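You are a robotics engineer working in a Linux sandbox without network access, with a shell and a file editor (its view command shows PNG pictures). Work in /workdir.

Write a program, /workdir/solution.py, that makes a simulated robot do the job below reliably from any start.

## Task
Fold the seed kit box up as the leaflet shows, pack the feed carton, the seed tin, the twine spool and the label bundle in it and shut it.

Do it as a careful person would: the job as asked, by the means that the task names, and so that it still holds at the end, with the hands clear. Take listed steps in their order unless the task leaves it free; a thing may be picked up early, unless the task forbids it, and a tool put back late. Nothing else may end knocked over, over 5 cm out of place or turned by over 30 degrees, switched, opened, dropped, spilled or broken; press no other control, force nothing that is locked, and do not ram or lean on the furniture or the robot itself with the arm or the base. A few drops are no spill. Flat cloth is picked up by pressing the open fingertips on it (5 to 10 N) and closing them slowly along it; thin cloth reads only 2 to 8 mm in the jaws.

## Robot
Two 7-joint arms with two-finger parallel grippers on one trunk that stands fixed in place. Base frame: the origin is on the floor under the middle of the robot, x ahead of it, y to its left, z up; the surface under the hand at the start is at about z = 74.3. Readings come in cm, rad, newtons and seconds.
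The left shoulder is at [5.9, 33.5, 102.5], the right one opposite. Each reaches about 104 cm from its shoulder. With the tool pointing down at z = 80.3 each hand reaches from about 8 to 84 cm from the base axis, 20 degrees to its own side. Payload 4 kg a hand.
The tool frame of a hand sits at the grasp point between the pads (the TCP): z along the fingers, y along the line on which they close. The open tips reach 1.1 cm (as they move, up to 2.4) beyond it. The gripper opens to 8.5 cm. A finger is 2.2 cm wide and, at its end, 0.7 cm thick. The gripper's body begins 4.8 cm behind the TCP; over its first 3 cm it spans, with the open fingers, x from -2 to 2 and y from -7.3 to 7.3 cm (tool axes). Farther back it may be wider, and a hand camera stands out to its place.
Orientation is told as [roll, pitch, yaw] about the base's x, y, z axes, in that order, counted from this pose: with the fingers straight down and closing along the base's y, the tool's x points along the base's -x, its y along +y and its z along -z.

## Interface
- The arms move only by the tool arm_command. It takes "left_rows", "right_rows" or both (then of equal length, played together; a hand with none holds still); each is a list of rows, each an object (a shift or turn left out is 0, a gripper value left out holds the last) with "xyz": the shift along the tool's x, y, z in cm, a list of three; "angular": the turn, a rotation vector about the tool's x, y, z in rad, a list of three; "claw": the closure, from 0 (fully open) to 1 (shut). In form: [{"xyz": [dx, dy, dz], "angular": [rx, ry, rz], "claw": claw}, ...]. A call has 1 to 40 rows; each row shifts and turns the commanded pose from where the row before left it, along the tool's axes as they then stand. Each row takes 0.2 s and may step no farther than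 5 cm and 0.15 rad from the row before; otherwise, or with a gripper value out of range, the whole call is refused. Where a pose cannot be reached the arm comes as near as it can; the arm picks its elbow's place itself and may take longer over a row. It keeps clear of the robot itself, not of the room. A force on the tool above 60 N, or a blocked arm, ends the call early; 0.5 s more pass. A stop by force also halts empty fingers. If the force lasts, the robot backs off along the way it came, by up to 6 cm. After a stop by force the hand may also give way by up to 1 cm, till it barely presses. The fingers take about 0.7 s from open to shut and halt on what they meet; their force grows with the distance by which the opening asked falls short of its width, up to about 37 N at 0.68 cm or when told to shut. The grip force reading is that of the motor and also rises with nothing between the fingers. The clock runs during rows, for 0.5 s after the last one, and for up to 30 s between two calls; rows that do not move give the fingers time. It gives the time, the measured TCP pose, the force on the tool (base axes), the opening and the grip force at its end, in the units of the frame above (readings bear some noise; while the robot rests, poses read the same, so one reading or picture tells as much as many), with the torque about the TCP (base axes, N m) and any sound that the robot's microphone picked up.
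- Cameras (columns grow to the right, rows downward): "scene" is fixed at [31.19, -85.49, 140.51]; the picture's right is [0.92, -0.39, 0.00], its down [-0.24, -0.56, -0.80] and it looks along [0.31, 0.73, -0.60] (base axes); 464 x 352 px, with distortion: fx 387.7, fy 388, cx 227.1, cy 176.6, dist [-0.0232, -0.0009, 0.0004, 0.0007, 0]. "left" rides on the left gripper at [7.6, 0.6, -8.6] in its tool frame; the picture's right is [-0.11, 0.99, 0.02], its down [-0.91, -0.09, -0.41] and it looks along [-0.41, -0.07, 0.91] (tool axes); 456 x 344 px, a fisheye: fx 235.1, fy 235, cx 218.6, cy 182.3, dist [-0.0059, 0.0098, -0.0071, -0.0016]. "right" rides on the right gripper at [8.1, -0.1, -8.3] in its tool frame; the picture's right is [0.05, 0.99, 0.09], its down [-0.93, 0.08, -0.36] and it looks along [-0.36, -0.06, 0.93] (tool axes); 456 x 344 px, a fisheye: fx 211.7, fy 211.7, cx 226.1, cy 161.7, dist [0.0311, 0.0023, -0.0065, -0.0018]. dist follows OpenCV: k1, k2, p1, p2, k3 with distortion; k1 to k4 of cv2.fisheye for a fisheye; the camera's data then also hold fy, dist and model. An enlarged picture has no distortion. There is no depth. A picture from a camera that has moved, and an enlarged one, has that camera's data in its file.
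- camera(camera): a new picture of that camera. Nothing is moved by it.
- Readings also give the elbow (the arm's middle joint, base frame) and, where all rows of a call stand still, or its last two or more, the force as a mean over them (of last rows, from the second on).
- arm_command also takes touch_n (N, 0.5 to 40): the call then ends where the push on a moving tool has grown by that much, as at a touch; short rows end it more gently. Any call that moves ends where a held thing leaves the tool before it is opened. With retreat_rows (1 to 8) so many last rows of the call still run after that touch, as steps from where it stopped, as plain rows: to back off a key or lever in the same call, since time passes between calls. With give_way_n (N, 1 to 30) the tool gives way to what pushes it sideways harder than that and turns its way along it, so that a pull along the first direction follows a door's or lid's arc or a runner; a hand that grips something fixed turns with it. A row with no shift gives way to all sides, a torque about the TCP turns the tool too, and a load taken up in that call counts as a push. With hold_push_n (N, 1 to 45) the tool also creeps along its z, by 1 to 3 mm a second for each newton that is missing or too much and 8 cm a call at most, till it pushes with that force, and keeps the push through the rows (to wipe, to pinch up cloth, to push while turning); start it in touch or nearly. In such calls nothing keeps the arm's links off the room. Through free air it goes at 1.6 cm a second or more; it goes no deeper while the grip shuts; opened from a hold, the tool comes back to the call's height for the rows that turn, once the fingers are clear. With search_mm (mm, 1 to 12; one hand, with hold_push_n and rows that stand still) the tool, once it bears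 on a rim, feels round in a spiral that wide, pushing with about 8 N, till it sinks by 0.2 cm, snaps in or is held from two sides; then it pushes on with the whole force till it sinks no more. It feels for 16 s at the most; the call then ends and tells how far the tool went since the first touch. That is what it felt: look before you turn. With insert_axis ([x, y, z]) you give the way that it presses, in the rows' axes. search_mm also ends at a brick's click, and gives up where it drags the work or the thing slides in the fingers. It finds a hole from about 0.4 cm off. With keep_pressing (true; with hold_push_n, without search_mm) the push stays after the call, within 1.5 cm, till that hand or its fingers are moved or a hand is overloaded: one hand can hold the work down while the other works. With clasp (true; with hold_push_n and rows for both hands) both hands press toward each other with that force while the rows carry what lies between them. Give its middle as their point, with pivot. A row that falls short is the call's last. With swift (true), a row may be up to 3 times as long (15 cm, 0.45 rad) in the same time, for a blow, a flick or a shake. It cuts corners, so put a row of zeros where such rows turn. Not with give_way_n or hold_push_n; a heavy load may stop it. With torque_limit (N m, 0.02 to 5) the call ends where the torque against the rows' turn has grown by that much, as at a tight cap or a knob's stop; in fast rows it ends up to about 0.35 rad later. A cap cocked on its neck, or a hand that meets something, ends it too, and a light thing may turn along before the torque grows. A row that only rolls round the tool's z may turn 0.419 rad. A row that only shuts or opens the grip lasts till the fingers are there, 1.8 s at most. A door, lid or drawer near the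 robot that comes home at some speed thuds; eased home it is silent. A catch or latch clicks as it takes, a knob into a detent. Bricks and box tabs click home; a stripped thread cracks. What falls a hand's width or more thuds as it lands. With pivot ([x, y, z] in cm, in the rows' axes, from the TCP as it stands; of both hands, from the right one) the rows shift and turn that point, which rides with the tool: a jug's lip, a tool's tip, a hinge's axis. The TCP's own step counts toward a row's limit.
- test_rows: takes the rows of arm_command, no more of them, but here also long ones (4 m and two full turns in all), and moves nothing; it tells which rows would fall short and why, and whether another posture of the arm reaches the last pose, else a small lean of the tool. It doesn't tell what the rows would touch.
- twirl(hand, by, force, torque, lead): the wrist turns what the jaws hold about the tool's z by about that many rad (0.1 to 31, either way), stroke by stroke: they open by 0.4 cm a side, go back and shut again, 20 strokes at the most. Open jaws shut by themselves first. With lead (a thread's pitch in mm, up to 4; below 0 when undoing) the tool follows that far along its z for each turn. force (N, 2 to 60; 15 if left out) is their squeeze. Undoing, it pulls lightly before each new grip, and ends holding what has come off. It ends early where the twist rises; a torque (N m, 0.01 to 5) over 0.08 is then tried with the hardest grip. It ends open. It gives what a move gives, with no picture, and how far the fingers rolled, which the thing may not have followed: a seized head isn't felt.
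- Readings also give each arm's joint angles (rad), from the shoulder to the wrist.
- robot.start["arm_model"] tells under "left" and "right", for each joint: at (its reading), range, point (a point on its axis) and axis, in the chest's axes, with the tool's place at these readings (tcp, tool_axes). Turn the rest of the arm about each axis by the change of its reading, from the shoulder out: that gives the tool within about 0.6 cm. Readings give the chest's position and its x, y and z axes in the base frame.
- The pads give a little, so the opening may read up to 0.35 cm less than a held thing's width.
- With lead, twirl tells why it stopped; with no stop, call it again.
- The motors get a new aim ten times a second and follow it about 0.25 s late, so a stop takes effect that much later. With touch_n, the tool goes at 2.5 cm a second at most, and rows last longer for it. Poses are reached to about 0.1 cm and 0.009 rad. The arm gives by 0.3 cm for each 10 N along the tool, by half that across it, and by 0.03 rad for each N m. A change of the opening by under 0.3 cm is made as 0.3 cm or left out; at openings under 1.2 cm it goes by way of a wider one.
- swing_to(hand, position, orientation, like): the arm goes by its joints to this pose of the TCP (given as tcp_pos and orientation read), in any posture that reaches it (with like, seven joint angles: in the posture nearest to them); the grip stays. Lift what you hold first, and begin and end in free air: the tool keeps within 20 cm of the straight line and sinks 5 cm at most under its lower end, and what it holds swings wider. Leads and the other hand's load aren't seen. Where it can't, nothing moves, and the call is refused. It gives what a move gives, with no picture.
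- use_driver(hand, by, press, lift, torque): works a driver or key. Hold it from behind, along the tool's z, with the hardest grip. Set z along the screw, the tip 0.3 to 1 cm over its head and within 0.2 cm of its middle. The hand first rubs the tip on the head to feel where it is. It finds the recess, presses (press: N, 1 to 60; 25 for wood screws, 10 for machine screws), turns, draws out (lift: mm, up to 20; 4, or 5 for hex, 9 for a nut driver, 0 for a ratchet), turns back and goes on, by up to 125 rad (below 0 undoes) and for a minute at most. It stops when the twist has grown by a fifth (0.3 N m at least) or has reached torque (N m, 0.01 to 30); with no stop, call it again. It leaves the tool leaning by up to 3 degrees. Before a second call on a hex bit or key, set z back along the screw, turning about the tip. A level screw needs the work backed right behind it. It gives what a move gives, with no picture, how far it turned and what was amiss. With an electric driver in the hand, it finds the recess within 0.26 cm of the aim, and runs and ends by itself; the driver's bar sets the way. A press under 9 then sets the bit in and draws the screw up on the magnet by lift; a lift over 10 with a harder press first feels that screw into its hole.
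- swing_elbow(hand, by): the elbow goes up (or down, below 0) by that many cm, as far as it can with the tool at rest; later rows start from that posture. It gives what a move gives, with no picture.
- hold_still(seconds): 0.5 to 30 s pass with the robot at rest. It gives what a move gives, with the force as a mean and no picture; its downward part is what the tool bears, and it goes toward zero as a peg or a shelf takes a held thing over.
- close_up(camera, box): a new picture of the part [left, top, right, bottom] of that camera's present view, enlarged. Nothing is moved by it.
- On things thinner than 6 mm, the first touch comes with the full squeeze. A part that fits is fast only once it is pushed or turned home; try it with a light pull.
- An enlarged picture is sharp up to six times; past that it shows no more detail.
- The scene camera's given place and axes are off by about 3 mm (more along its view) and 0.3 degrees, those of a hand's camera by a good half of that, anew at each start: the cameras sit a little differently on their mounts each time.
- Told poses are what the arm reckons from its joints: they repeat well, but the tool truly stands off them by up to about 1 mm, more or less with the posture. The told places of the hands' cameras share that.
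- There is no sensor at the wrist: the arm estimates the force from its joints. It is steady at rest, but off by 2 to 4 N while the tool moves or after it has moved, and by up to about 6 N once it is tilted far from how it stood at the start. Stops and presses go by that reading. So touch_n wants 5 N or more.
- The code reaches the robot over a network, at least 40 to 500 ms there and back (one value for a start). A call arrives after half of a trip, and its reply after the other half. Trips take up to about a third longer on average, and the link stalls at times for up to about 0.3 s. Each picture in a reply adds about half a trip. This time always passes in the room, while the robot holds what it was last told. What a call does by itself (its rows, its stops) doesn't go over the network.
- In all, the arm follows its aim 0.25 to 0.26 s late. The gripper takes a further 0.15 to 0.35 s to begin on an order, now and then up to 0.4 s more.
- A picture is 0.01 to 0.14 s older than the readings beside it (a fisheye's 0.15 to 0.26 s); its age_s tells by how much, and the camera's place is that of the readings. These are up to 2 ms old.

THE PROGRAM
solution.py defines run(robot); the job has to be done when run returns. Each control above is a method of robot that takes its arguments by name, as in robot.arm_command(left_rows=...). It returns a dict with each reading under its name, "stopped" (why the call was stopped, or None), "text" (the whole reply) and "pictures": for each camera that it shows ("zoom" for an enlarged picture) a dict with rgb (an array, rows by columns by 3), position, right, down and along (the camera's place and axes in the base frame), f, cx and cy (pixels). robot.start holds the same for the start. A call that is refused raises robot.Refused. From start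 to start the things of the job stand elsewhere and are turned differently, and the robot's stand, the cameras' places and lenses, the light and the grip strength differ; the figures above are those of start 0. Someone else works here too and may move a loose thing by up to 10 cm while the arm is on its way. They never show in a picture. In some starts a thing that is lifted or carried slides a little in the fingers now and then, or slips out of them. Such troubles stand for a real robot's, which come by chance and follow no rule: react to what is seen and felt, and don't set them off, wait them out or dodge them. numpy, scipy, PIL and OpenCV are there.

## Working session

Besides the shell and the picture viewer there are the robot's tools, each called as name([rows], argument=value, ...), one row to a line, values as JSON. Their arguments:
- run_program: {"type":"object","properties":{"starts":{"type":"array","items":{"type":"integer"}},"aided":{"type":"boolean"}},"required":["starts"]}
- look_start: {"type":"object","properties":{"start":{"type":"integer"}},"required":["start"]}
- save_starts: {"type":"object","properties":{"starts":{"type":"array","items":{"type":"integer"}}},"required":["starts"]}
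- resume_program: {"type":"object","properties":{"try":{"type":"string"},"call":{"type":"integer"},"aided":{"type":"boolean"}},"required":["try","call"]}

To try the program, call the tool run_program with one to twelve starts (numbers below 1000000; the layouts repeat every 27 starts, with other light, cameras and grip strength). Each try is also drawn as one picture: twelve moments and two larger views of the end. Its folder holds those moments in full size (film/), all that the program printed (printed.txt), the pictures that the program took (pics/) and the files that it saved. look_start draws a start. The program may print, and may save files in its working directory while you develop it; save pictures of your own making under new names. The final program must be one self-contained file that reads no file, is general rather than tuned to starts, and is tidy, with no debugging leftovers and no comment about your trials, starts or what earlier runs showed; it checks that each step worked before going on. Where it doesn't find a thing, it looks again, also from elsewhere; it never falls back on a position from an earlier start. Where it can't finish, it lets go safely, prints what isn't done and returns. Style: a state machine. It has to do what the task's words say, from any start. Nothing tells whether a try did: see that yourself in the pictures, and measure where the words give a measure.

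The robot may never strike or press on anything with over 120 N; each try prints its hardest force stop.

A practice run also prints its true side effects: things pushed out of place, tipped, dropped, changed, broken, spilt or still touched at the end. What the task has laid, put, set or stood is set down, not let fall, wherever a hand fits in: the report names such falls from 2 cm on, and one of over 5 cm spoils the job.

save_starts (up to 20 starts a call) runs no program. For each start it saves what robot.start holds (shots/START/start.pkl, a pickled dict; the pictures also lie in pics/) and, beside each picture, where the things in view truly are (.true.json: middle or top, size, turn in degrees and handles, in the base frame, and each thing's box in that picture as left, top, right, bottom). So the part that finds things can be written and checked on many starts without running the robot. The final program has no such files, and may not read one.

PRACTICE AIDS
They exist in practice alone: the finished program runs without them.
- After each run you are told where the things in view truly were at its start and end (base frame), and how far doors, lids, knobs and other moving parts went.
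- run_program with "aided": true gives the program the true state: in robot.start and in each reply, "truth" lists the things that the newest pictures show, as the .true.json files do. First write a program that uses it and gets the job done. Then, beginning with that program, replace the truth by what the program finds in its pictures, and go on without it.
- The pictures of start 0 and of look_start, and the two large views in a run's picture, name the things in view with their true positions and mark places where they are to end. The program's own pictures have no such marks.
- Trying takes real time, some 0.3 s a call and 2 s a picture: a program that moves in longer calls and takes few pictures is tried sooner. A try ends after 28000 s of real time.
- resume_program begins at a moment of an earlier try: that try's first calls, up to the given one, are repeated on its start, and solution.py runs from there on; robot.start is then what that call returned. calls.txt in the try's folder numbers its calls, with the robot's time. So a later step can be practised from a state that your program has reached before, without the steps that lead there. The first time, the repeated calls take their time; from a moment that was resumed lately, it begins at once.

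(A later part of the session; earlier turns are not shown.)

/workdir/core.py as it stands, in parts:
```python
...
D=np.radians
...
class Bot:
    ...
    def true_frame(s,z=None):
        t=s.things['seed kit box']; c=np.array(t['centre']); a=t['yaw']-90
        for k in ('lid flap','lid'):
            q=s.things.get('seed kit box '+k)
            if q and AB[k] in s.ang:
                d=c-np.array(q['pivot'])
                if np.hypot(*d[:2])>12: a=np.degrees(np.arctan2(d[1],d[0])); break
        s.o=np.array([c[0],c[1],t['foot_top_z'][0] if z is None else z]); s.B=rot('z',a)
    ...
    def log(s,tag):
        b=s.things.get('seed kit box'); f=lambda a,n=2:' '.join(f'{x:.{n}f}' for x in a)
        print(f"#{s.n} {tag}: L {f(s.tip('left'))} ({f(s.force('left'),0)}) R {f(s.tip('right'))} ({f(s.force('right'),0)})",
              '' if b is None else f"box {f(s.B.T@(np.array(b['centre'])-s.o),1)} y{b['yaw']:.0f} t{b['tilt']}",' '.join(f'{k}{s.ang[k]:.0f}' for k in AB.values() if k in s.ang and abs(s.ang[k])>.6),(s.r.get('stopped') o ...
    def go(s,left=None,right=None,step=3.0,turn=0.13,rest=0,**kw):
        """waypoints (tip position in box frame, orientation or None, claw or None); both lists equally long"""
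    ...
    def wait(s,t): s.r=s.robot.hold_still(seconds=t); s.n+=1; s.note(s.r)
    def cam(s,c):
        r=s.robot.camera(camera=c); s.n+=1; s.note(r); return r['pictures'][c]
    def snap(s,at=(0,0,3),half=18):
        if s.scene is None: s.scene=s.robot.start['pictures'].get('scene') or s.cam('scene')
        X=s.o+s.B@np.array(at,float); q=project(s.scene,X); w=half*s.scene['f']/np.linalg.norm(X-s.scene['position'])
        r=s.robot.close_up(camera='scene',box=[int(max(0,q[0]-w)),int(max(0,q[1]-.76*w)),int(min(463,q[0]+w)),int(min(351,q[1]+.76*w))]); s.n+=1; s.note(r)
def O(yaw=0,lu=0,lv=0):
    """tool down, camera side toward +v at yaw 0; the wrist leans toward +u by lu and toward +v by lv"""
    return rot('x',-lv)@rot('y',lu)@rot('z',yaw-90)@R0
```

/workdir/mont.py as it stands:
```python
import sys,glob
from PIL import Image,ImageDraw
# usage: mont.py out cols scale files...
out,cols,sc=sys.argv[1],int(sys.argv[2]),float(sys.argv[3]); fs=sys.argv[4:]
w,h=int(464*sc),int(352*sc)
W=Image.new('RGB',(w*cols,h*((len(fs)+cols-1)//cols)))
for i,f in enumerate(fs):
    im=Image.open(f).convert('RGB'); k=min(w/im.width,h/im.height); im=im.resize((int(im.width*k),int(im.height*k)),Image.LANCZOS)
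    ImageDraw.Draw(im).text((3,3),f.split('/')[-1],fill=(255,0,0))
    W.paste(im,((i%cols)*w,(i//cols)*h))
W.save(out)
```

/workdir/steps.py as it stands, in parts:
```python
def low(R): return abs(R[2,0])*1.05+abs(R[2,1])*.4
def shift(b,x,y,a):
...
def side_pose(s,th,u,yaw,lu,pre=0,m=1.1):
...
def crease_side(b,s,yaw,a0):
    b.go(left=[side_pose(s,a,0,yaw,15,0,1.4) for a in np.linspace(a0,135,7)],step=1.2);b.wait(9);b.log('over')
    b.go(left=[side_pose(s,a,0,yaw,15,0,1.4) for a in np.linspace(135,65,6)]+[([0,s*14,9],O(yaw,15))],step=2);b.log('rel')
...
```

View /workdir/v/top.png

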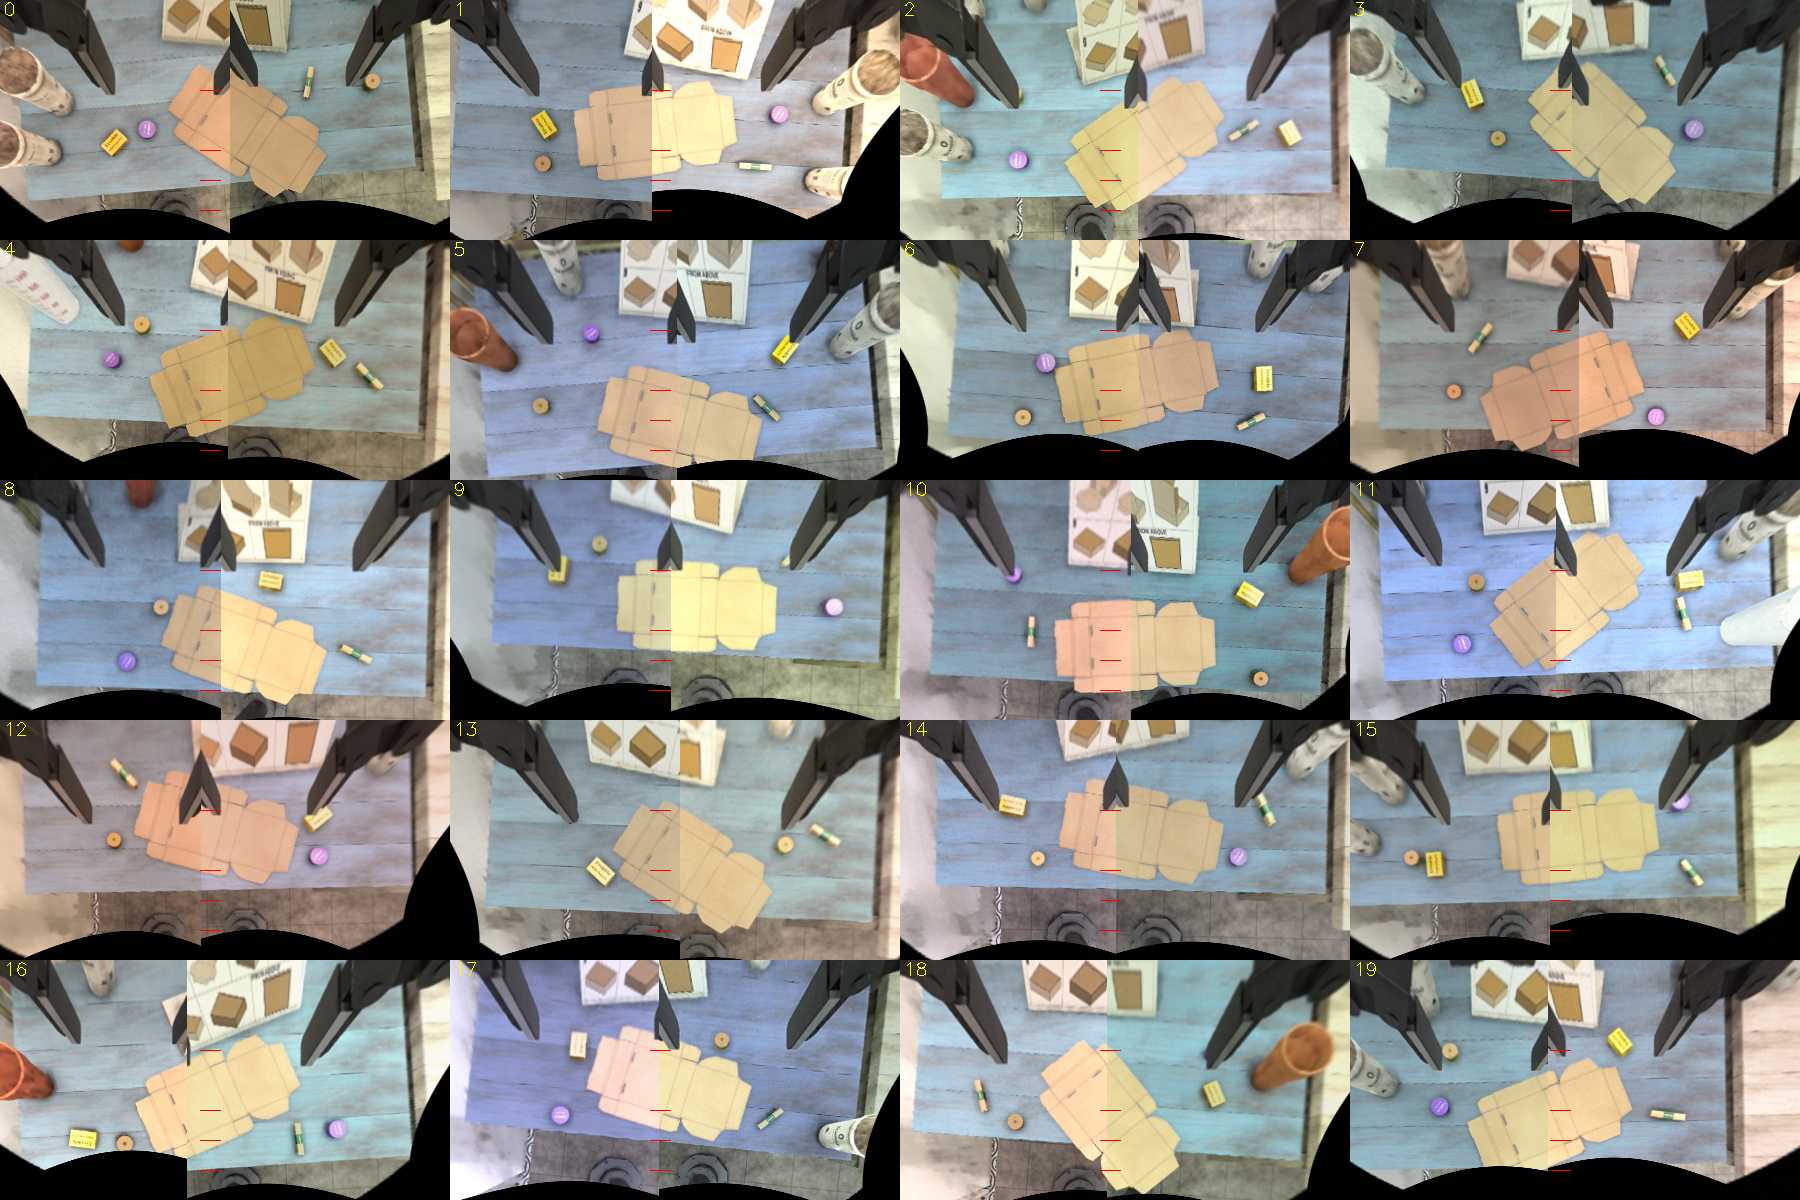

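```bash
cd /workdir && cat >> steps.py <<'EOF'
def far_side2(b,ve,phi=13,delta=1.2):
    tau=18; R=O(10,15,-tau); H=O(-180,-25); z=low(R)+.1
    vp=ve+4.6
    b.go(left=[([10,7,9],),([10,-12,9],R),([0,-19,6],),([0,-18,z],)],right=[([-15,0,8],),([-8,vp,8],H),([-3,vp,3],),([-3,vp,.8],)])
    b.go(right=([-3,vp,.27+low(H)-3.6*np.tan(D(phi))-.2],),step=.3);b.log('tilt');b.snap((0,-6,0),16)
    b.go(left=([0,-(14.97-delta+1.05/np.cos(D(tau))+z*np.tan(D(tau))),z],),step=.6);b.log('under')
    b.go(right=[([-3,vp,1],)],step=.4);b.log('let')
    b.go(right=[([-3,vp,3.5],),([0,3,3.5],),([0,3,1.5],)],step=1.5);b.log('above')
    b.go(right=([0,3,.27+low(H)-1.2],),step=.3);b.log('hold');b.snap((0,-6,0),16)
    b.go(left=[side_pose(-1,th,0,10,15,0) for th in range(26,81,9)],step=1);b.log('80')
    crease_side(b,-1,10,85)
EOF
cat > exp.py <<'EOF'
def main(b):
    b.cam('scene');b.true_frame();print(b.o)
    far_side2(b,8.2)
EOF
cat core.py steps.py exp.py > solution.py
```

```text
(no output)
```

resume_program(try="018_start17", call=6, aided=true)

```text
start 17: the program ran to its end; ended at 25 s after 4 calls; force stops 0; side effects: none; picture: runs/019_start17/film.png
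truly, at the start (base frame, cm): seed kit box middle [60.4, 3.7, 74.1], turned 163.0 degrees; feed carton middle [70.6, 27.3, 75.0], turned 174.0 degrees; seed kit box inside top [60.4, 3.5, 74.3], turned 163.0 degrees; seed tin middle [48.3, 33.0, 75.0], turned 90.0 degrees; twine spool middle [72.2, -20.5, 74.9], turned 4.0 degrees; label bundle middle [47.0, -36.2, 74.8], turned 128.0 degrees; seed kit box lid flap middle [51.3, -25.9, 74.1], turned to 0.0 degrees (shut 90.0, open 0.0); seed kit box lid middle [54.2, -16.5, 74.1], turned to 0.0 degrees (shut 90.0, open 0.0); seed kit box right lid wing middle [43.4, -13.5, 74.1], turned to 0.0 degrees (shut 90.0, open 0.0); seed kit box right front ear middle [51.8, 17.6, 74.1], turned to -0.0 degrees (shut 90.0, open 0.0); seed kit box left lid wing middle [64.9, -20.1, 74.1], turned to 0.0 degrees (shut 90.0, open 0.0); seed kit box back wall middle [57.2, -6.7, 74.1], turned to -0.0 degrees (shut 90.0, open 0.0); seed kit box right side middle [48.6, 7.3, 74.1], turned to 0.0 degrees (shut 90.0, open 0.0); seed kit box inner wall middle [65.3, 19.7, 74.1], turned to -0.0 degrees (shut 90.0, open 0.0); seed kit box wall top middle [64.5, 16.9, 74.1], turned to -0.0 degrees (shut 90.0, open 0.0); seed kit box front wall middle [63.6, 14.0, 74.1], turned to -0.0 degrees (shut 90.0, open 0.0)
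truly, at the end (base frame, cm): seed kit box middle [48.2, 3.1, 74.1], turned 176.0 degrees; feed carton middle [70.6, 27.3, 75.0], turned 174.0 degrees; seed kit box inside top [48.2, 3.0, 74.3], turned 176.0 degrees; seed tin middle [48.3, 33.0, 75.0], turned 90.0 degrees; twine spool middle [72.2, -20.5, 74.9], turned 4.0 degrees; label bundle middle [47.0, -36.2, 74.8], turned 128.0 degrees; seed kit box right side middle [35.9, 4.0, 74.1], turned to -0.0 degrees (shut 90.0, open 0.0); seed kit box right back ear middle [35.2, -6.7, 74.1], turned to 0.0 degrees (shut 90.0, open 0.0); seed kit box left side middle [60.5, 2.3, 74.1], turned to 0.0 degrees (shut 90.0, open 0.0); seed kit box left front ear middle [61.3, 13.0, 74.1], turned to 0.0 degrees (shut 90.0, open 0.0); seed kit box back wall middle [47.5, -7.7, 74.1], turned to 0.0 degrees (shut 90.0, open 0.0); seed kit box right front ear middle [36.7, 14.7, 74.1], turned to -0.0 degrees (shut 90.0, open 0.0); seed kit box left back ear middle [59.7, -8.5, 74.1], turned to 0.0 degrees (shut 90.0, open 0.0); seed kit box right lid wing middle [35.5, -17.5, 74.1], turned to -0.1 degrees (shut 90.0, open 0.0); seed kit box front wall middle [49.0, 13.9, 74.1], turned to 0.0 degrees (shut 90.0, open 0.0); seed kit box lid middle [46.7, -17.9, 74.1], turned to -0.0 degrees (shut 90.0, open 0.0)
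truly, parts that move: seed kit box lid flap turns from 90 (shut) to 0 (open) degrees: 0 at the start, 0 to 0 on the way, 0 at the end; seed kit box lid turns from 90 (shut) to 0 (open) degrees: 0 at the start, 0 to 0 on the way, -0 at the end; seed kit box right lid wing turns from 90 (shut) to 0 (open) degrees: 0 at the start, -0.1 to 0 on the way, -0.1 at the end; seed kit box right front ear turns from 90 (shut) to 0 (open) degrees: -0 at the start, -0 to -0 on the way, -0 at the end; seed kit box left lid wing turns from 90 (shut) to 0 (open) degrees: 0 at the start, 0 to 0 on the way, 0 at the end; seed kit box back wall turns from 90 (shut) to 0 (open) degrees: -0 at the start, -0 to -0 on the way, 0 at the end; seed kit box right side turns from 90 (shut) to 0 (open) degrees: 0 at the start, 0 to 0 on the way, -0 at the end; seed kit box inner wall turns from 90 (shut) to 0 (open) degrees: -0 at the start, -0 to -0 on the way, -0 at the end
[48.2  3.1 74. ]
  TEXT 2 left hand out of reach, approached as far as the arm can: row 32 (row 32: joint 4 at its end (1 is at the shoulder); short by 0.5 cm and 0.0 rad)
#2 ABORT: L 2.35 -17.18 6.66 (2 -1 1) R -4.02 12.88 3.97 (-1 1 0) box 0.0 0.0 0.1 y176 t0
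```

```bash
cd /workdir && python3 - <<'EOF'
s=open('steps.py').read()
s=s.replace("tau=18; R=O(10,15,-tau)","tau=18; R=O(10,30,-tau)").replace("([0,-19,6],),([0,-18,z],)","([0,-17.5,4],),([0,-17.5,z],)")
s=s.replace("side_pose(-1,th,0,10,15,0) for th in range(26,81,9)","side_pose(-1,th,0,10,30,0) for th in range(26,81,9)")
s=s.replace("side_pose(s,a,0,yaw,15,0,1.4)","side_pose(s,a,0,yaw,20,0,1.4)")
open('steps.py','w').write(s)
EOF
cat core.py steps.py exp.py > solution.py
```

```text
(no output)
```

resume_program(try="018_start17", call=6, aided=true)

```text
start 17: the program ran to its end; ended at 53 s after 14 calls; force stops 0; side effects: kit box is still touched; picture: runs/020_start17/film.png
truly, at the start (base frame, cm): seed kit box middle [60.4, 3.7, 74.1], turned 163.0 degrees; feed carton middle [70.6, 27.3, 75.0], turned 174.0 degrees; seed kit box inside top [60.4, 3.5, 74.3], turned 163.0 degrees; seed tin middle [48.3, 33.0, 75.0], turned 90.0 degrees; twine spool middle [72.2, -20.5, 74.9], turned 4.0 degrees; label bundle middle [47.0, -36.2, 74.8], turned 128.0 degrees; seed kit box lid flap middle [51.3, -25.9, 74.1], turned to 0.0 degrees (shut 90.0, open 0.0); seed kit box lid middle [54.2, -16.5, 74.1], turned to 0.0 degrees (shut 90.0, open 0.0); seed kit box right lid wing middle [43.4, -13.5, 74.1], turned to 0.0 degrees (shut 90.0, open 0.0); seed kit box right front ear middle [51.8, 17.6, 74.1], turned to -0.0 degrees (shut 90.0, open 0.0); seed kit box left lid wing middle [64.9, -20.1, 74.1], turned to 0.0 degrees (shut 90.0, open 0.0); seed kit box back wall middle [57.2, -6.7, 74.1], turned to -0.0 degrees (shut 90.0, open 0.0); seed kit box right side middle [48.6, 7.3, 74.1], turned to 0.0 degrees (shut 90.0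, open 0.0); seed kit box inner wall middle [65.3, 19.7, 74.1], turned to -0.0 degrees (shut 90.0, open 0.0); seed kit box wall top middle [64.5, 16.9, 74.1], turned to -0.0 degrees (shut 90.0, open 0.0); seed kit box front wall middle [63.6, 14.0, 74.1], turned to -0.0 degrees (shut 90.0, open 0.0)
truly, at the end (base frame, cm): seed kit box middle [47.4, 3.3, 74.1], turned 177.0 degrees; feed carton middle [70.6, 27.3, 75.0], turned 174.0 degrees; seed kit box inside top [47.4, 3.1, 74.3], turned 177.0 degrees; seed tin middle [48.3, 33.0, 75.0], turned 90.0 degrees; twine spool middle [72.2, -20.5, 74.9], turned 4.0 degrees; label bundle middle [47.0, -36.2, 74.8], turned 128.0 degrees; seed kit box back wall middle [46.8, -7.5, 74.1], turned to 0.0 degrees (shut 90.0, open 0.0); seed kit box right side middle [35.1, 3.9, 74.0], turned to -1.5 degrees (shut 90.0, open 0.0); seed kit box left side middle [59.7, 2.6, 74.1], turned to 0.1 degrees (shut 90.0, open 0.0); seed kit box front wall middle [47.9, 14.1, 74.1], turned to 0.0 degrees (shut 90.0, open 0.0); seed kit box right back ear middle [34.5, -6.8, 74.0], turned to 0.0 degrees (shut 90.0, open 0.0); seed kit box wall top middle [48.1, 17.1, 74.1], turned to 0.0 degrees (shut 90.0, open 0.0); seed kit box left front ear middle [60.2, 13.4, 74.1], turned to 0.0 degrees (shut 90.0, open 0.0); seed kit box right front ear middle [35.7, 14.7, 74.0], turned to -0.0 degrees (shut 90.0, open 0.0); seed kit box left back ear middle [59.1, -8.1, 74.1], turned to 0.1 degrees (shut 90.0, open 0.0); seed kit box inner wall middle [48.2, 20.0, 74.1], turned to 0.0 degrees (shut 90.0, open 0.0)
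truly, parts that move: seed kit box lid flap turns from 90 (shut) to 0 (open) degrees: 0 at the start, 0 to 0 on the way, 0 at the end; seed kit box lid turns from 90 (shut) to 0 (open) degrees: 0 at the start, 0 to 0 on the way, 0 at the end; seed kit box right lid wing turns from 90 (shut) to 0 (open) degrees: 0 at the start, -0.1 to 0 on the way, -0.1 at the end; seed kit box right front ear turns from 90 (shut) to 0 (open) degrees: -0 at the start, -0 to -0 on the way, -0 at the end; seed kit box left lid wing turns from 90 (shut) to 0 (open) degrees: 0 at the start, 0 to 0 on the way, 0 at the end; seed kit box back wall turns from 90 (shut) to 0 (open) degrees: -0 at the start, -0 to -0 on the way, 0 at the end; seed kit box right side turns from 90 (shut) to 0 (open) degrees: 0 at the start, -1.5 to 0 on the way, -1.5 at the end; seed kit box inner wall turns from 90 (shut) to 0 (open) degrees: -0 at the start, -0 to -0 on the way, 0 at the end
[48.2  3.1 74. ]
#3 tilt: L 0.06 -17.56 0.68 (0 -0 1) R -3.00 12.84 -0.48 (-0 1 3) box 0.1 0.3 2.0 y176 t14 Rs-2 
#6 under: L 0.12 -15.19 0.71 (0 -1 1) R -3.00 12.84 -0.48 (-1 2 3) box 0.1 0.3 2.0 y176 t14 Rs-2 
#7 let: L 0.07 -15.15 0.67 (-0 -1 1) R -3.00 12.85 1.07 (-1 1 -2) box 0.0 0.9 0.1 y177 t0 Rs-2 
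#8 above: L 0.08 -15.16 0.68 (0 -1 1) R -0.02 3.06 1.50 (-1 0 -0) box 0.0 0.9 0.1 y177 t0 Rs-2 
#9 hold: L 0.06 -15.16 0.73 (0 -1 1) R 0.04 3.03 0.29 (-6 5 23) box 0.0 0.9 0.1 y177 t0 Rs-2 
#11 80: L 0.04 -11.82 4.28 (2 1 0) R 0.05 3.02 0.29 (-5 5 23) box 0.1 0.9 0.1 y177 t0 Rs-2 
#13 over: L 0.04 -8.02 2.99 (1 0 1) R 0.08 2.97 0.29 (-5 4 22) box 0.1 0.8 0.1 y177 t0 Rs-2 
#14 rel: L 0.04 -13.94 9.07 (-0 0 1) R 0.08 2.97 0.29 (-5 4 22) box 0.1 0.8 0.1 y177 t0 Rs-2
```

```bash
cd /workdir && python3 mont.py v/m.png 2 1.6 runs/020_start17/pics/*zoom.png
```

```text
(no output)
```

View /workdir/v/m.png

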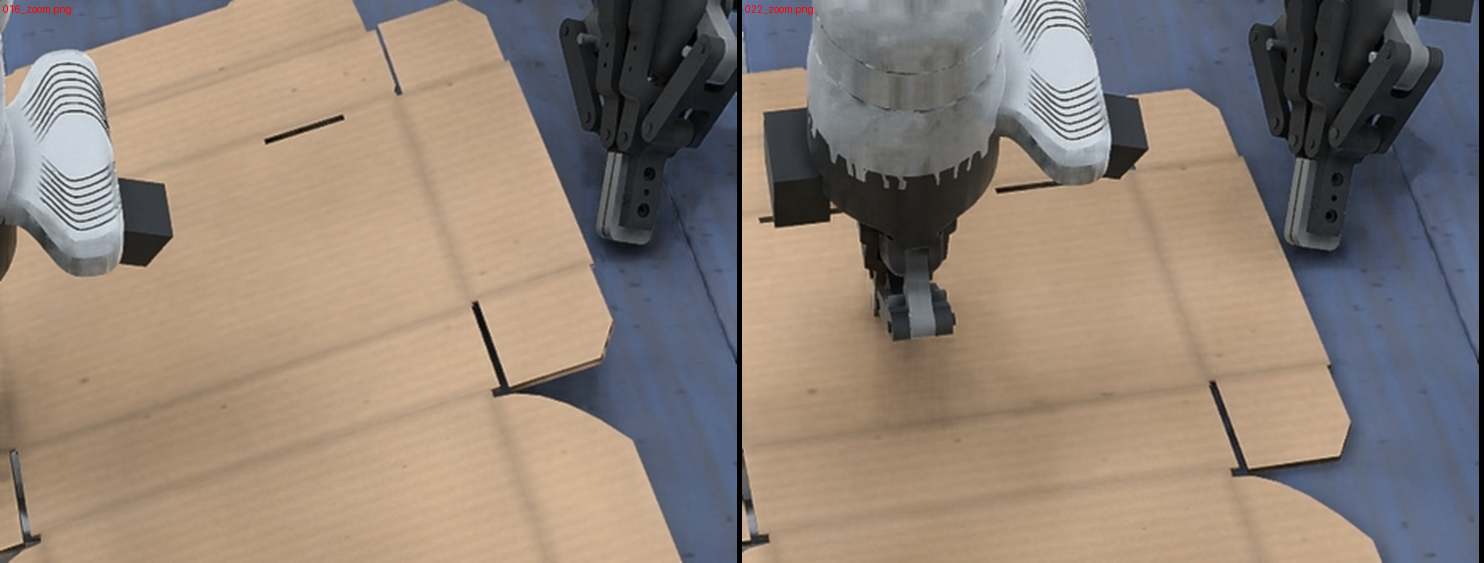

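```bash
cd /workdir && python3 - <<'EOF'
s=open('steps.py').read()
i=s.index('def far_side2')
s=s[:i]+'''def far_side2(b,ve,phi=13,delta=1.2):
    tau=18; R=O(10,30,-tau); H=O(-180,-25); z=low(R)+.1
    vp=ve+4.6; z0=.27+low(H)
    b.go(left=[([10,7,9],),([10,-12,9],R),([0,-17.5,4],),([0,-17.5,z],)],right=[([-15,0,8],),([-8,vp,8],H),([0,vp,3],),([0,vp,.8],)])
    b.go(right=([0,vp,z0-3.6*np.tan(D(phi))-.2],),step=.3);b.log('tilt')
    b.go(left=([0,-(14.97-delta+1.05/np.cos(D(tau))+z*np.tan(D(tau))),z],),step=.6);b.log('under')
    for v,d in ((ve+1,.3),(ve,.3),(ve-1,.3),(ve-2,.3),(ve-3.5,.3),(ve-5,.3),(ve-6,.3),(ve-6,1.)):
        b.go(right=([0,v,z0-d],),step=.4);b.log('slide')
    b.snap((0,-6,0),16);b.true_frame()
    b.go(left=[side_pose(-1,th,0,10,30,0) for th in range(35,81,9)],step=1);b.log('80')
    crease_side(b,-1,10,85)
'''
open('steps.py','w').write(s)
EOF
sed -i 's/8.2)/7.9)/' exp.py
cat core.py steps.py exp.py > solution.py
```

```text
(no output)
```

resume_program(try="018_start17", call=6, aided=true)

```text
start 17: the program ran to its end; ended at 58 s after 18 calls; force stops 0; side effects: kit box is still touched; picture: runs/021_start17/film.png
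truly, at the start (base frame, cm): seed kit box middle [60.4, 3.7, 74.1], turned 163.0 degrees; feed carton middle [70.6, 27.3, 75.0], turned 174.0 degrees; seed kit box inside top [60.4, 3.5, 74.3], turned 163.0 degrees; seed tin middle [48.3, 33.0, 75.0], turned 90.0 degrees; twine spool middle [72.2, -20.5, 74.9], turned 4.0 degrees; label bundle middle [47.0, -36.2, 74.8], turned 128.0 degrees; seed kit box lid flap middle [51.3, -25.9, 74.1], turned to 0.0 degrees (shut 90.0, open 0.0); seed kit box lid middle [54.2, -16.5, 74.1], turned to 0.0 degrees (shut 90.0, open 0.0); seed kit box right lid wing middle [43.4, -13.5, 74.1], turned to 0.0 degrees (shut 90.0, open 0.0); seed kit box right front ear middle [51.8, 17.6, 74.1], turned to -0.0 degrees (shut 90.0, open 0.0); seed kit box left lid wing middle [64.9, -20.1, 74.1], turned to 0.0 degrees (shut 90.0, open 0.0); seed kit box back wall middle [57.2, -6.7, 74.1], turned to -0.0 degrees (shut 90.0, open 0.0); seed kit box right side middle [48.6, 7.3, 74.1], turned to 0.0 degrees (shut 90.0, open 0.0); seed kit box inner wall middle [65.3, 19.7, 74.1], turned to -0.0 degrees (shut 90.0, open 0.0); seed kit box wall top middle [64.5, 16.9, 74.1], turned to -0.0 degrees (shut 90.0, open 0.0); seed kit box front wall middle [63.6, 14.0, 74.1], turned to -0.0 degrees (shut 90.0, open 0.0)
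truly, at the end (base frame, cm): seed kit box middle [49.8, 2.2, 74.1], turned 173.0 degrees; feed carton middle [70.6, 27.3, 75.0], turned 174.0 degrees; seed kit box inside top [49.8, 2.1, 74.3], turned 173.0 degrees; seed tin middle [48.3, 33.0, 75.0], turned 90.0 degrees; twine spool middle [72.2, -20.5, 74.9], turned 4.0 degrees; label bundle middle [47.0, -36.2, 74.8], turned 128.0 degrees; seed kit box right side middle [37.6, 3.8, 74.1], turned to -0.2 degrees (shut 90.0, open 0.0); seed kit box left side middle [59.9, 0.9, 76.7], turned to 78.4 degrees (shut 90.0, open 0.0); seed kit box back wall middle [48.4, -8.5, 74.1], turned to 0.0 degrees (shut 90.0, open 0.0); seed kit box front wall middle [51.2, 13.0, 74.1], turned to -0.0 degrees (shut 90.0, open 0.0); seed kit box right back ear middle [36.2, -6.8, 74.1], turned to 0.0 degrees (shut 90.0, open 0.0); seed kit box left front ear middle [61.3, 11.6, 76.7], turned to 0.1 degrees (shut 90.0, open 0.0); seed kit box right front ear middle [39.0, 14.5, 74.1], turned to 0.2 degrees (shut 90.0, open 0.0); seed kit box left back ear middle [58.5, -9.8, 76.7], turned to 0.0 degrees (shut 90.0, open 0.0); seed kit box wall top middle [51.6, 15.9, 74.1], turned to 0.2 degrees (shut 90.0, open 0.0); seed kit box inner wall middle [52.0, 18.8, 74.1], turned to 0.0 degrees (shut 90.0, open 0.0)
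truly, parts that move: seed kit box lid flap turns from 90 (shut) to 0 (open) degrees: 0 at the start, 0 to 0 on the way, 0 at the end; seed kit box lid turns from 90 (shut) to 0 (open) degrees: 0 at the start, 0 to 0 on the way, -0 at the end; seed kit box right lid wing turns from 90 (shut) to 0 (open) degrees: 0 at the start, -0.1 to 0 on the way, -0.1 at the end; seed kit box right front ear turns from 90 (shut) to 0 (open) degrees: -0 at the start, -0 to 0.2 on the way, 0.2 at the end; seed kit box left lid wing turns from 90 (shut) to 0 (open) degrees: 0 at the start, 0 to 0 on the way, 0 at the end; seed kit box back wall turns from 90 (shut) to 0 (open) degrees: -0 at the start, -0 to -0 on the way, 0 at the end; seed kit box right side turns from 90 (shut) to 0 (open) degrees: 0 at the start, -1.5 to 0 on the way, -0.2 at the end; seed kit box inner wall turns from 90 (shut) to 0 (open) degrees: -0 at the start, -0 to -0 on the way, 0 at the end
[48.2  3.1 74. ]
#3 tilt: L 0.05 -17.53 0.64 (1 -0 1) R 0.00 12.45 -0.49 (-0 1 3) box 0.1 0.3 2.2 y176 t15 Rs-1 
#4 under: L 0.12 -15.16 0.73 (0 -0 2) R -0.00 12.48 -0.49 (-0 1 3) box 0.1 0.3 2.2 y176 t15 Rs-1 
#5 slide: L 0.11 -15.15 0.74 (-0 -3 3) R -0.03 9.31 0.34 (-1 9 3) box -0.6 -0.4 2.8 y173 t17 Rs-2 
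#6 slide: L 0.12 -15.15 0.74 (0 -3 2) R 0.04 8.65 0.52 (-0 13 8) box -0.6 -0.4 2.8 y173 t17 Ls1 Rs-2 
#7 slide: L 0.13 -15.16 0.73 (0 -4 2) R 0.13 7.96 0.69 (-2 16 13) box -0.6 -0.5 2.7 y173 t16 Ls4 Rs-2 
#8 slide: L 0.13 -15.18 0.67 (1 -4 1) R 0.20 7.19 0.86 (-0 19 14) box -0.6 -0.5 2.5 y173 t15 Ls8 Rs-2 
#9 slide: L 0.12 -15.13 0.54 (0 -4 -0) R 0.31 5.54 1.02 (0 18 16) box -0.5 -0.8 1.8 y173 t11 Ls24 Rs-2 Lfe3 
#10 slide: L 0.09 -15.11 0.55 (-0 -3 0) R 0.14 3.45 0.76 (0 12 11) box -0.7 -1.4 0.9 y173 t5 Ls45 Rs-1 Lfe14 
#11 slide: L -0.00 -15.15 0.67 (0 -3 -1) R 0.15 2.29 0.73 (0 9 9) box -0.7 -1.6 0.7 y173 t3 Ls50 Rs-1 Lfe14 
#12 slide: L 0.06 -15.18 0.70 (1 -3 0) R 0.10 2.10 0.30 (-1 7 16) box -0.8 -1.7 0.1 y173 t0 Ls60 Lfe3 
#15 80: L -0.04 -11.90 4.31 (0 -2 -0) R 0.69 3.79 0.29 (-1 7 16) box 0.0 0.0 0.1 y173 t0 Ls80 Lfe3 
#17 over: L 0.10 -8.15 3.16 (2 -3 2) R 0.68 3.77 0.30 (-1 7 16) box 0.0 0.0 0.1 y173 t0 Ls133 
#18 rel: L 0.05 -13.97 9.03 (0 0 1) R 0.68 3.77 0.30 (-1 7 15) box 0.0 0.0 0.1 y173 t0 Ls78
```

```bash
cd /workdir
python3 - <<'EOF'
s=open('steps.py').read()
i=s.index('def far_side2')
s=s[:i]+'''def rocker(v,z,rho,outer=1,u=0):
    """open hand, tips along v; (v,z) is the lowest point of the outer (or inner) tip"""
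    R=O(-90,-20,rho); c=np.array([u,v,z])-outer*4.5*np.array([0,np.cos(D(rho)),-np.sin(D(rho))])
    return (c+[0,0,1.05*np.sin(D(20))]+1.3*R[:,2],R,0)
def far_side3(b,ve,phi=13,delta=1.2):
    tau=18; R=O(10,30,-tau); z=low(R)+.1
    vp=14.1; zp=.27-(vp-ve)*np.tan(D(phi))-.3
    b.go(left=[([10,7,9],),([10,-12,9],R),([0,-17.5,4],),([0,-17.5,z],)],right=[([-15,0,8],),rocker(vp,8,18,u=-8),rocker(vp,3,18),rocker(vp,.8,18)])
    b.go(right=rocker(vp,zp,18),step=.3);b.log('tilt');b.snap((0,3,0),20)
    b.go(left=([0,-(14.97-delta+1.05/np.cos(D(tau))+z*np.tan(D(tau))),z],),step=.6);b.log('under')
    for rho,zz in ((12,zp),(7,zp*.6),(2,0),(-3,.3),(-8,.5)):
        b.go(right=rocker(vp,zz,rho),turn=.03);b.log('rock')
    b.snap((0,3,0),20)
    b.go(left=[side_pose(-1,th,0,10,30,0) for th in range(26,81,9)],step=1);b.log('80')
    crease_side(b,-1,10,85)
'''
open('steps.py','w').write(s)
EOF
cat > exp.py <<'EOF'
def main(b):
    b.true_frame()
    shift(b,49.6,3,87)
    b.true_frame()
    far_side3(b,b.o[0]-40.4)
EOF
cat core.py steps.py exp.py > solution.py
```

```text
(no output)
```

run_program(starts=[17], aided=true)

```text
start 17: the program ran to its end; ended at 50 s after 20 calls; force stops 0; side effects: kit box is still touched; picture: runs/022_start17/film.png
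truly, at the start (base frame, cm): seed kit box middle [60.4, 3.7, 74.1], turned 163.0 degrees; feed carton middle [70.6, 27.3, 75.0], turned 174.0 degrees; seed kit box inside top [60.4, 3.5, 74.3], turned 163.0 degrees; seed tin middle [48.3, 33.0, 75.0], turned 90.0 degrees; twine spool middle [72.2, -20.5, 74.9], turned 4.0 degrees; label bundle middle [47.0, -36.2, 74.8], turned 128.0 degrees; seed kit box lid flap middle [51.3, -25.9, 74.1], turned to 0.0 degrees (shut 90.0, open 0.0); seed kit box lid middle [54.2, -16.5, 74.1], turned to 0.0 degrees (shut 90.0, open 0.0); seed kit box right lid wing middle [43.4, -13.5, 74.1], turned to 0.0 degrees (shut 90.0, open 0.0); seed kit box right front ear middle [51.8, 17.6, 74.1], turned to -0.0 degrees (shut 90.0, open 0.0); seed kit box left lid wing middle [64.9, -20.1, 74.1], turned to 0.0 degrees (shut 90.0, open 0.0); seed kit box back wall middle [57.2, -6.7, 74.1], turned to -0.0 degrees (shut 90.0, open 0.0); seed kit box right side middle [48.6, 7.3, 74.1], turned to 0.0 degrees (shut 90.0, open 0.0); seed kit box inner wall middle [65.3, 19.7, 74.1], turned to -0.0 degrees (shut 90.0, open 0.0); seed kit box wall top middle [64.5, 16.9, 74.1], turned to -0.0 degrees (shut 90.0, open 0.0); seed kit box front wall middle [63.6, 14.0, 74.1], turned to -0.0 degrees (shut 90.0, open 0.0)
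truly, at the end (base frame, cm): seed kit box middle [43.2, 3.3, 74.1], turned -179.0 degrees; feed carton middle [70.6, 27.3, 75.0], turned 174.0 degrees; seed kit box inside top [43.2, 3.1, 74.3], turned -179.0 degrees; seed tin middle [48.3, 33.0, 75.0], turned 90.0 degrees; twine spool middle [72.2, -20.5, 74.9], turned 4.0 degrees; label bundle middle [47.0, -36.2, 74.8], turned 128.0 degrees; seed kit box right side middle [30.8, 3.1, 74.1], turned to -0.9 degrees (shut 90.0, open 0.0); seed kit box front wall middle [43.0, 14.1, 74.1], turned to 0.3 degrees (shut 90.0, open 0.0); seed kit box back wall middle [43.3, -7.6, 74.1], turned to 0.0 degrees (shut 90.0, open 0.0); seed kit box left side middle [55.5, 3.4, 74.1], turned to 0.7 degrees (shut 90.0, open 0.0); seed kit box wall top middle [43.0, 17.1, 74.1], turned to 0.0 degrees (shut 90.0, open 0.0); seed kit box right front ear middle [30.7, 13.8, 74.1], turned to 0.0 degrees (shut 90.0, open 0.0); seed kit box right back ear middle [31.0, -7.7, 74.1], turned to 0.1 degrees (shut 90.0, open 0.0); seed kit box inner wall middle [42.9, 20.0, 74.2], turned to 0.0 degrees (shut 90.0, open 0.0); seed kit box left back ear middle [55.6, -7.3, 74.2], turned to 1.2 degrees (shut 90.0, open 0.0); seed kit box left front ear middle [55.3, 14.2, 74.2], turned to 1.2 degrees (shut 90.0, open 0.0)
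truly, parts that move: seed kit box lid flap turns from 90 (shut) to 0 (open) degrees: 0 at the start, 0 to 0 on the way, 0 at the end; seed kit box lid turns from 90 (shut) to 0 (open) degrees: 0 at the start, 0 to 0 on the way, -0 at the end; seed kit box right lid wing turns from 90 (shut) to 0 (open) degrees: 0 at the start, 0 to 0 on the way, -0 at the end; seed kit box right front ear turns from 90 (shut) to 0 (open) degrees: -0 at the start, -0 to -0 on the way, 0 at the end; seed kit box left lid wing turns from 90 (shut) to 0 (open) degrees: 0 at the start, 0 to 0 on the way, 0 at the end; seed kit box back wall turns from 90 (shut) to 0 (open) degrees: -0 at the start, -0.2 to -0 on the way, 0 at the end; seed kit box right side turns from 90 (shut) to 0 (open) degrees: 0 at the start, -3.6 to 0 on the way, -0.9 at the end; seed kit box inner wall turns from 90 (shut) to 0 (open) degrees: -0 at the start, -0 to -0 on the way, 0 at the end
#3 notch: L -15.05 12.69 -0.04 (-0 0 5) R -14.84 -12.34 -0.04 (-3 -2 1) box 0.0 0.0 0.1 y163 t0  
#4 moved: L -15.02 12.76 -0.23 (2 -1 -1) R -14.83 -12.35 -0.04 (-1 -2 3) box 0.1 -0.4 0.1 y176 t0  
#6 off: L -6.07 7.00 8.06 (2 0 -0) R -15.44 -13.66 8.09 (1 1 -2) box 0.1 -0.3 0.1 y176 t0  
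#8 tilt: L -0.03 -17.51 0.62 (2 0 2) R 0.41 9.42 -0.38 (-0 1 2) box -0.0 0.3 2.4 y176 t13 Rs-4 
#10 under: L -0.05 -15.11 0.72 (1 1 2) R 0.40 9.43 -0.40 (-0 1 2) box -0.0 0.3 2.4 y176 t13 Rs-4 
#11 rock: L 0.02 -15.04 0.66 (1 -1 1) R 0.41 9.33 -0.62 (-1 3 5) box 0.1 0.2 2.2 y176 t12 Ls3 Rs-2 
#12 rock: L -0.07 -15.01 0.62 (-0 -1 1) R 0.43 9.24 -0.47 (-1 3 5) box -0.0 0.3 2.0 y176 t11 Ls5 
#13 rock: L -0.09 -15.03 0.65 (0 -0 1) R 0.38 9.48 -0.52 (-0 1 1) box -0.0 0.4 1.0 y177 t6 Ls2 Rs-1 
#14 rock: L -0.08 -15.05 0.64 (0 -1 0) R 0.44 9.44 -0.34 (1 -0 3) box -0.0 0.4 0.9 y177 t5 Ls4 Rs-1 
#15 rock: L -0.07 -15.06 0.62 (0 -1 -1) R 0.49 9.29 -0.24 (-1 -1 9) box 0.1 0.4 0.7 y177 t3 Ls8 Rs-1 
#17 80: L 0.05 -12.28 4.48 (1 -8 0) R 0.48 10.01 -0.49 (-2 5 9) box 0.1 3.3 1.3 y180 t11 Ls10 Rs-1 
#19 over: L 0.06 -8.58 3.25 (1 -8 0) R 0.44 10.10 -0.57 (-1 7 8) box -0.3 7.1 0.6 y-179 t9 Ls10 Rs-1 
#20 rel: L -0.06 -13.96 8.97 (1 -2 -0) R 0.36 9.79 -0.66 (-0 3 4) box -0.2 6.7 0.1 y-179 t0 Ls1 Rs-1 Lfe1 Lbe1
```

```bash
cd /workdir && python3 mont.py v/m.png 2 1.6 runs/022_start17/pics/*zoom.png
```

```text
(no output)
```

View /workdir/v/m.png

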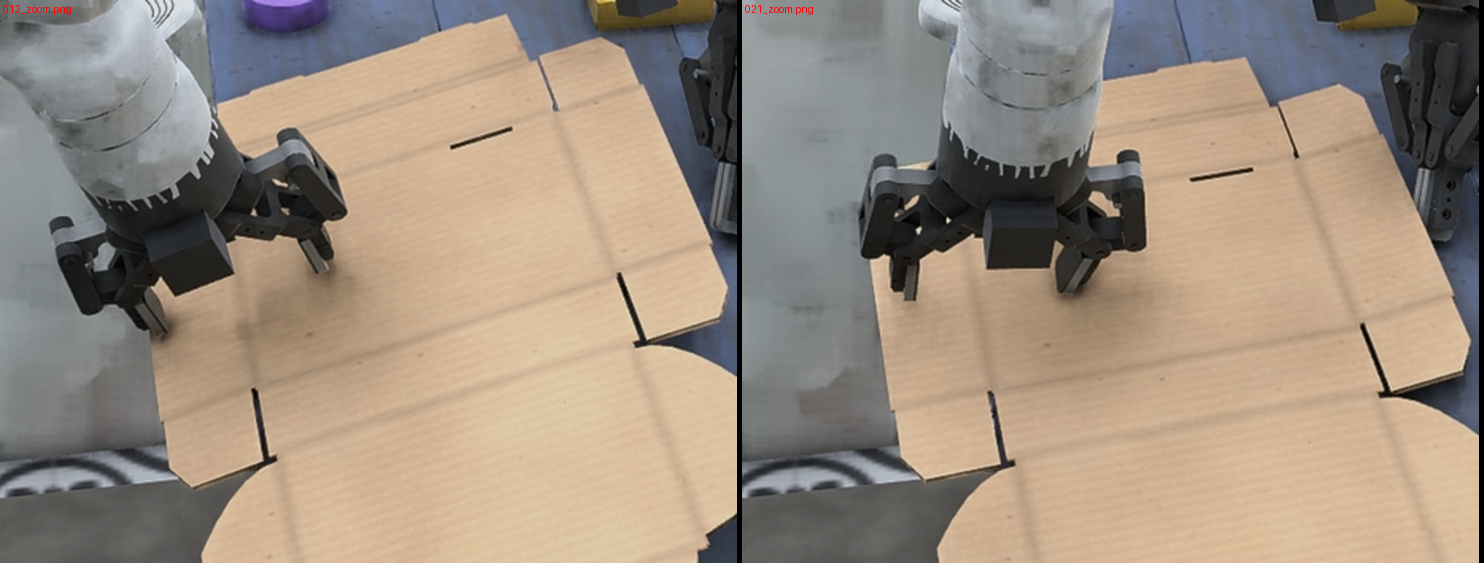

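```bash
cd /workdir
python3 - <<'EOF'
s=open('steps.py').read()
i=s.index('def rocker')
s=s[:i]+'''def bite_pose(s,E,tau,lam,x0,y0,w,yaw=90):
    a=np.array([0,s*np.sin(D(tau)),np.cos(D(tau))]); n=np.array([0,s*np.cos(D(tau)),-np.sin(D(tau))])
    return (np.array(E,float)-y0*a-x0*n,O(yaw,lam,s*tau),1-w/8.5)
def wall_pose(s,vh,th,lam,r=3.3,u=0,zh=.4,yaw=90):
    return (np.array([u,vh+s*r*np.cos(D(th)),zh+r*np.sin(D(th))]),O(yaw,lam,s*(90-th)))
def far_side4(b,ve,phi=14):
    H=O(-180,-25); vp=14.2; tau=31; lam=30
    E=[0,ve+.3-(ve+14.97)*np.cos(D(phi)),(ve+14.97)*np.sin(D(phi))]
    P=bite_pose(-1,E,tau,lam,1.1,1.7,8.5)
    b.go(left=[([10,7,12],),([10,-10,12],P[1],0),(P[0]+[0,0,3],),P],right=[([-15,0,8],),([-8,vp,8],H),([-3,vp,3],),([-3,vp,.8],)])
    b.go(right=([-3,vp,.27+low(H)-(vp-1-ve)*np.tan(D(phi))-.1],),step=.3);b.log('tilt')
    b.go(left=(None,None,1-2.0/8.5),rest=3);b.log('bite');b.snap((0,-8,3),14)
    b.go(right=[([-3,vp,5],),([-22,vp,12],)])
    b.go(left=(None,None,1),rest=3);b.log('shut');b.snap((0,-8,3),14)
    b.go(left=[wall_pose(-1,-9.65,th,lam) for th in np.linspace(60,134,8)],step=1);b.wait(9);b.log('over');b.snap((0,-8,3),14)
    b.go(left=[wall_pose(-1,-9.65,th,lam) for th in np.linspace(130,80,6)],step=1);b.log('back')
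    b.go(left=(None,None,.6),rest=2);b.go(left=wall_pose(-1,-9.65,80,lam,r=11));b.log('rel')
def near_side4(b):
    tau=42; lam=0
    P=bite_pose(1,[0,14.97,0],tau,lam,2.1,1.3,8.5)
    b.go(left=[(P[0]+[0,0,9],P[1],0),P])
    b.go(left=(None,None,1-2.0/8.5),rest=3);b.log('bite');b.snap((0,8,3),14)
    b.go(left=(P[0]+[0,0,2.3],),step=.6);b.log('up')
    b.go(left=(None,None,1),rest=3);b.log('shut')
    b.go(left=[wall_pose(1,9.65,th,lam,2.8) for th in np.linspace(50,134,8)],step=1);b.wait(9);b.log('over')
    b.go(left=[wall_pose(1,9.65,th,lam,2.8) for th in np.linspace(130,80,6)],step=1);b.log('back')
    b.go(left=(None,None,.6),rest=2);b.go(left=wall_pose(1,9.65,80,lam,r=11));b.log('rel')
'''
open('steps.py','w').write(s)
EOF
cat > exp.py <<'EOF'
def main(b):
    b.cam('scene');b.true_frame()
    far_side4(b,b.o[0]-40.4)
    b.true_frame()
    near_side4(b)
EOF
cat core.py steps.py exp.py > solution.py
```

```text
(no output)
```

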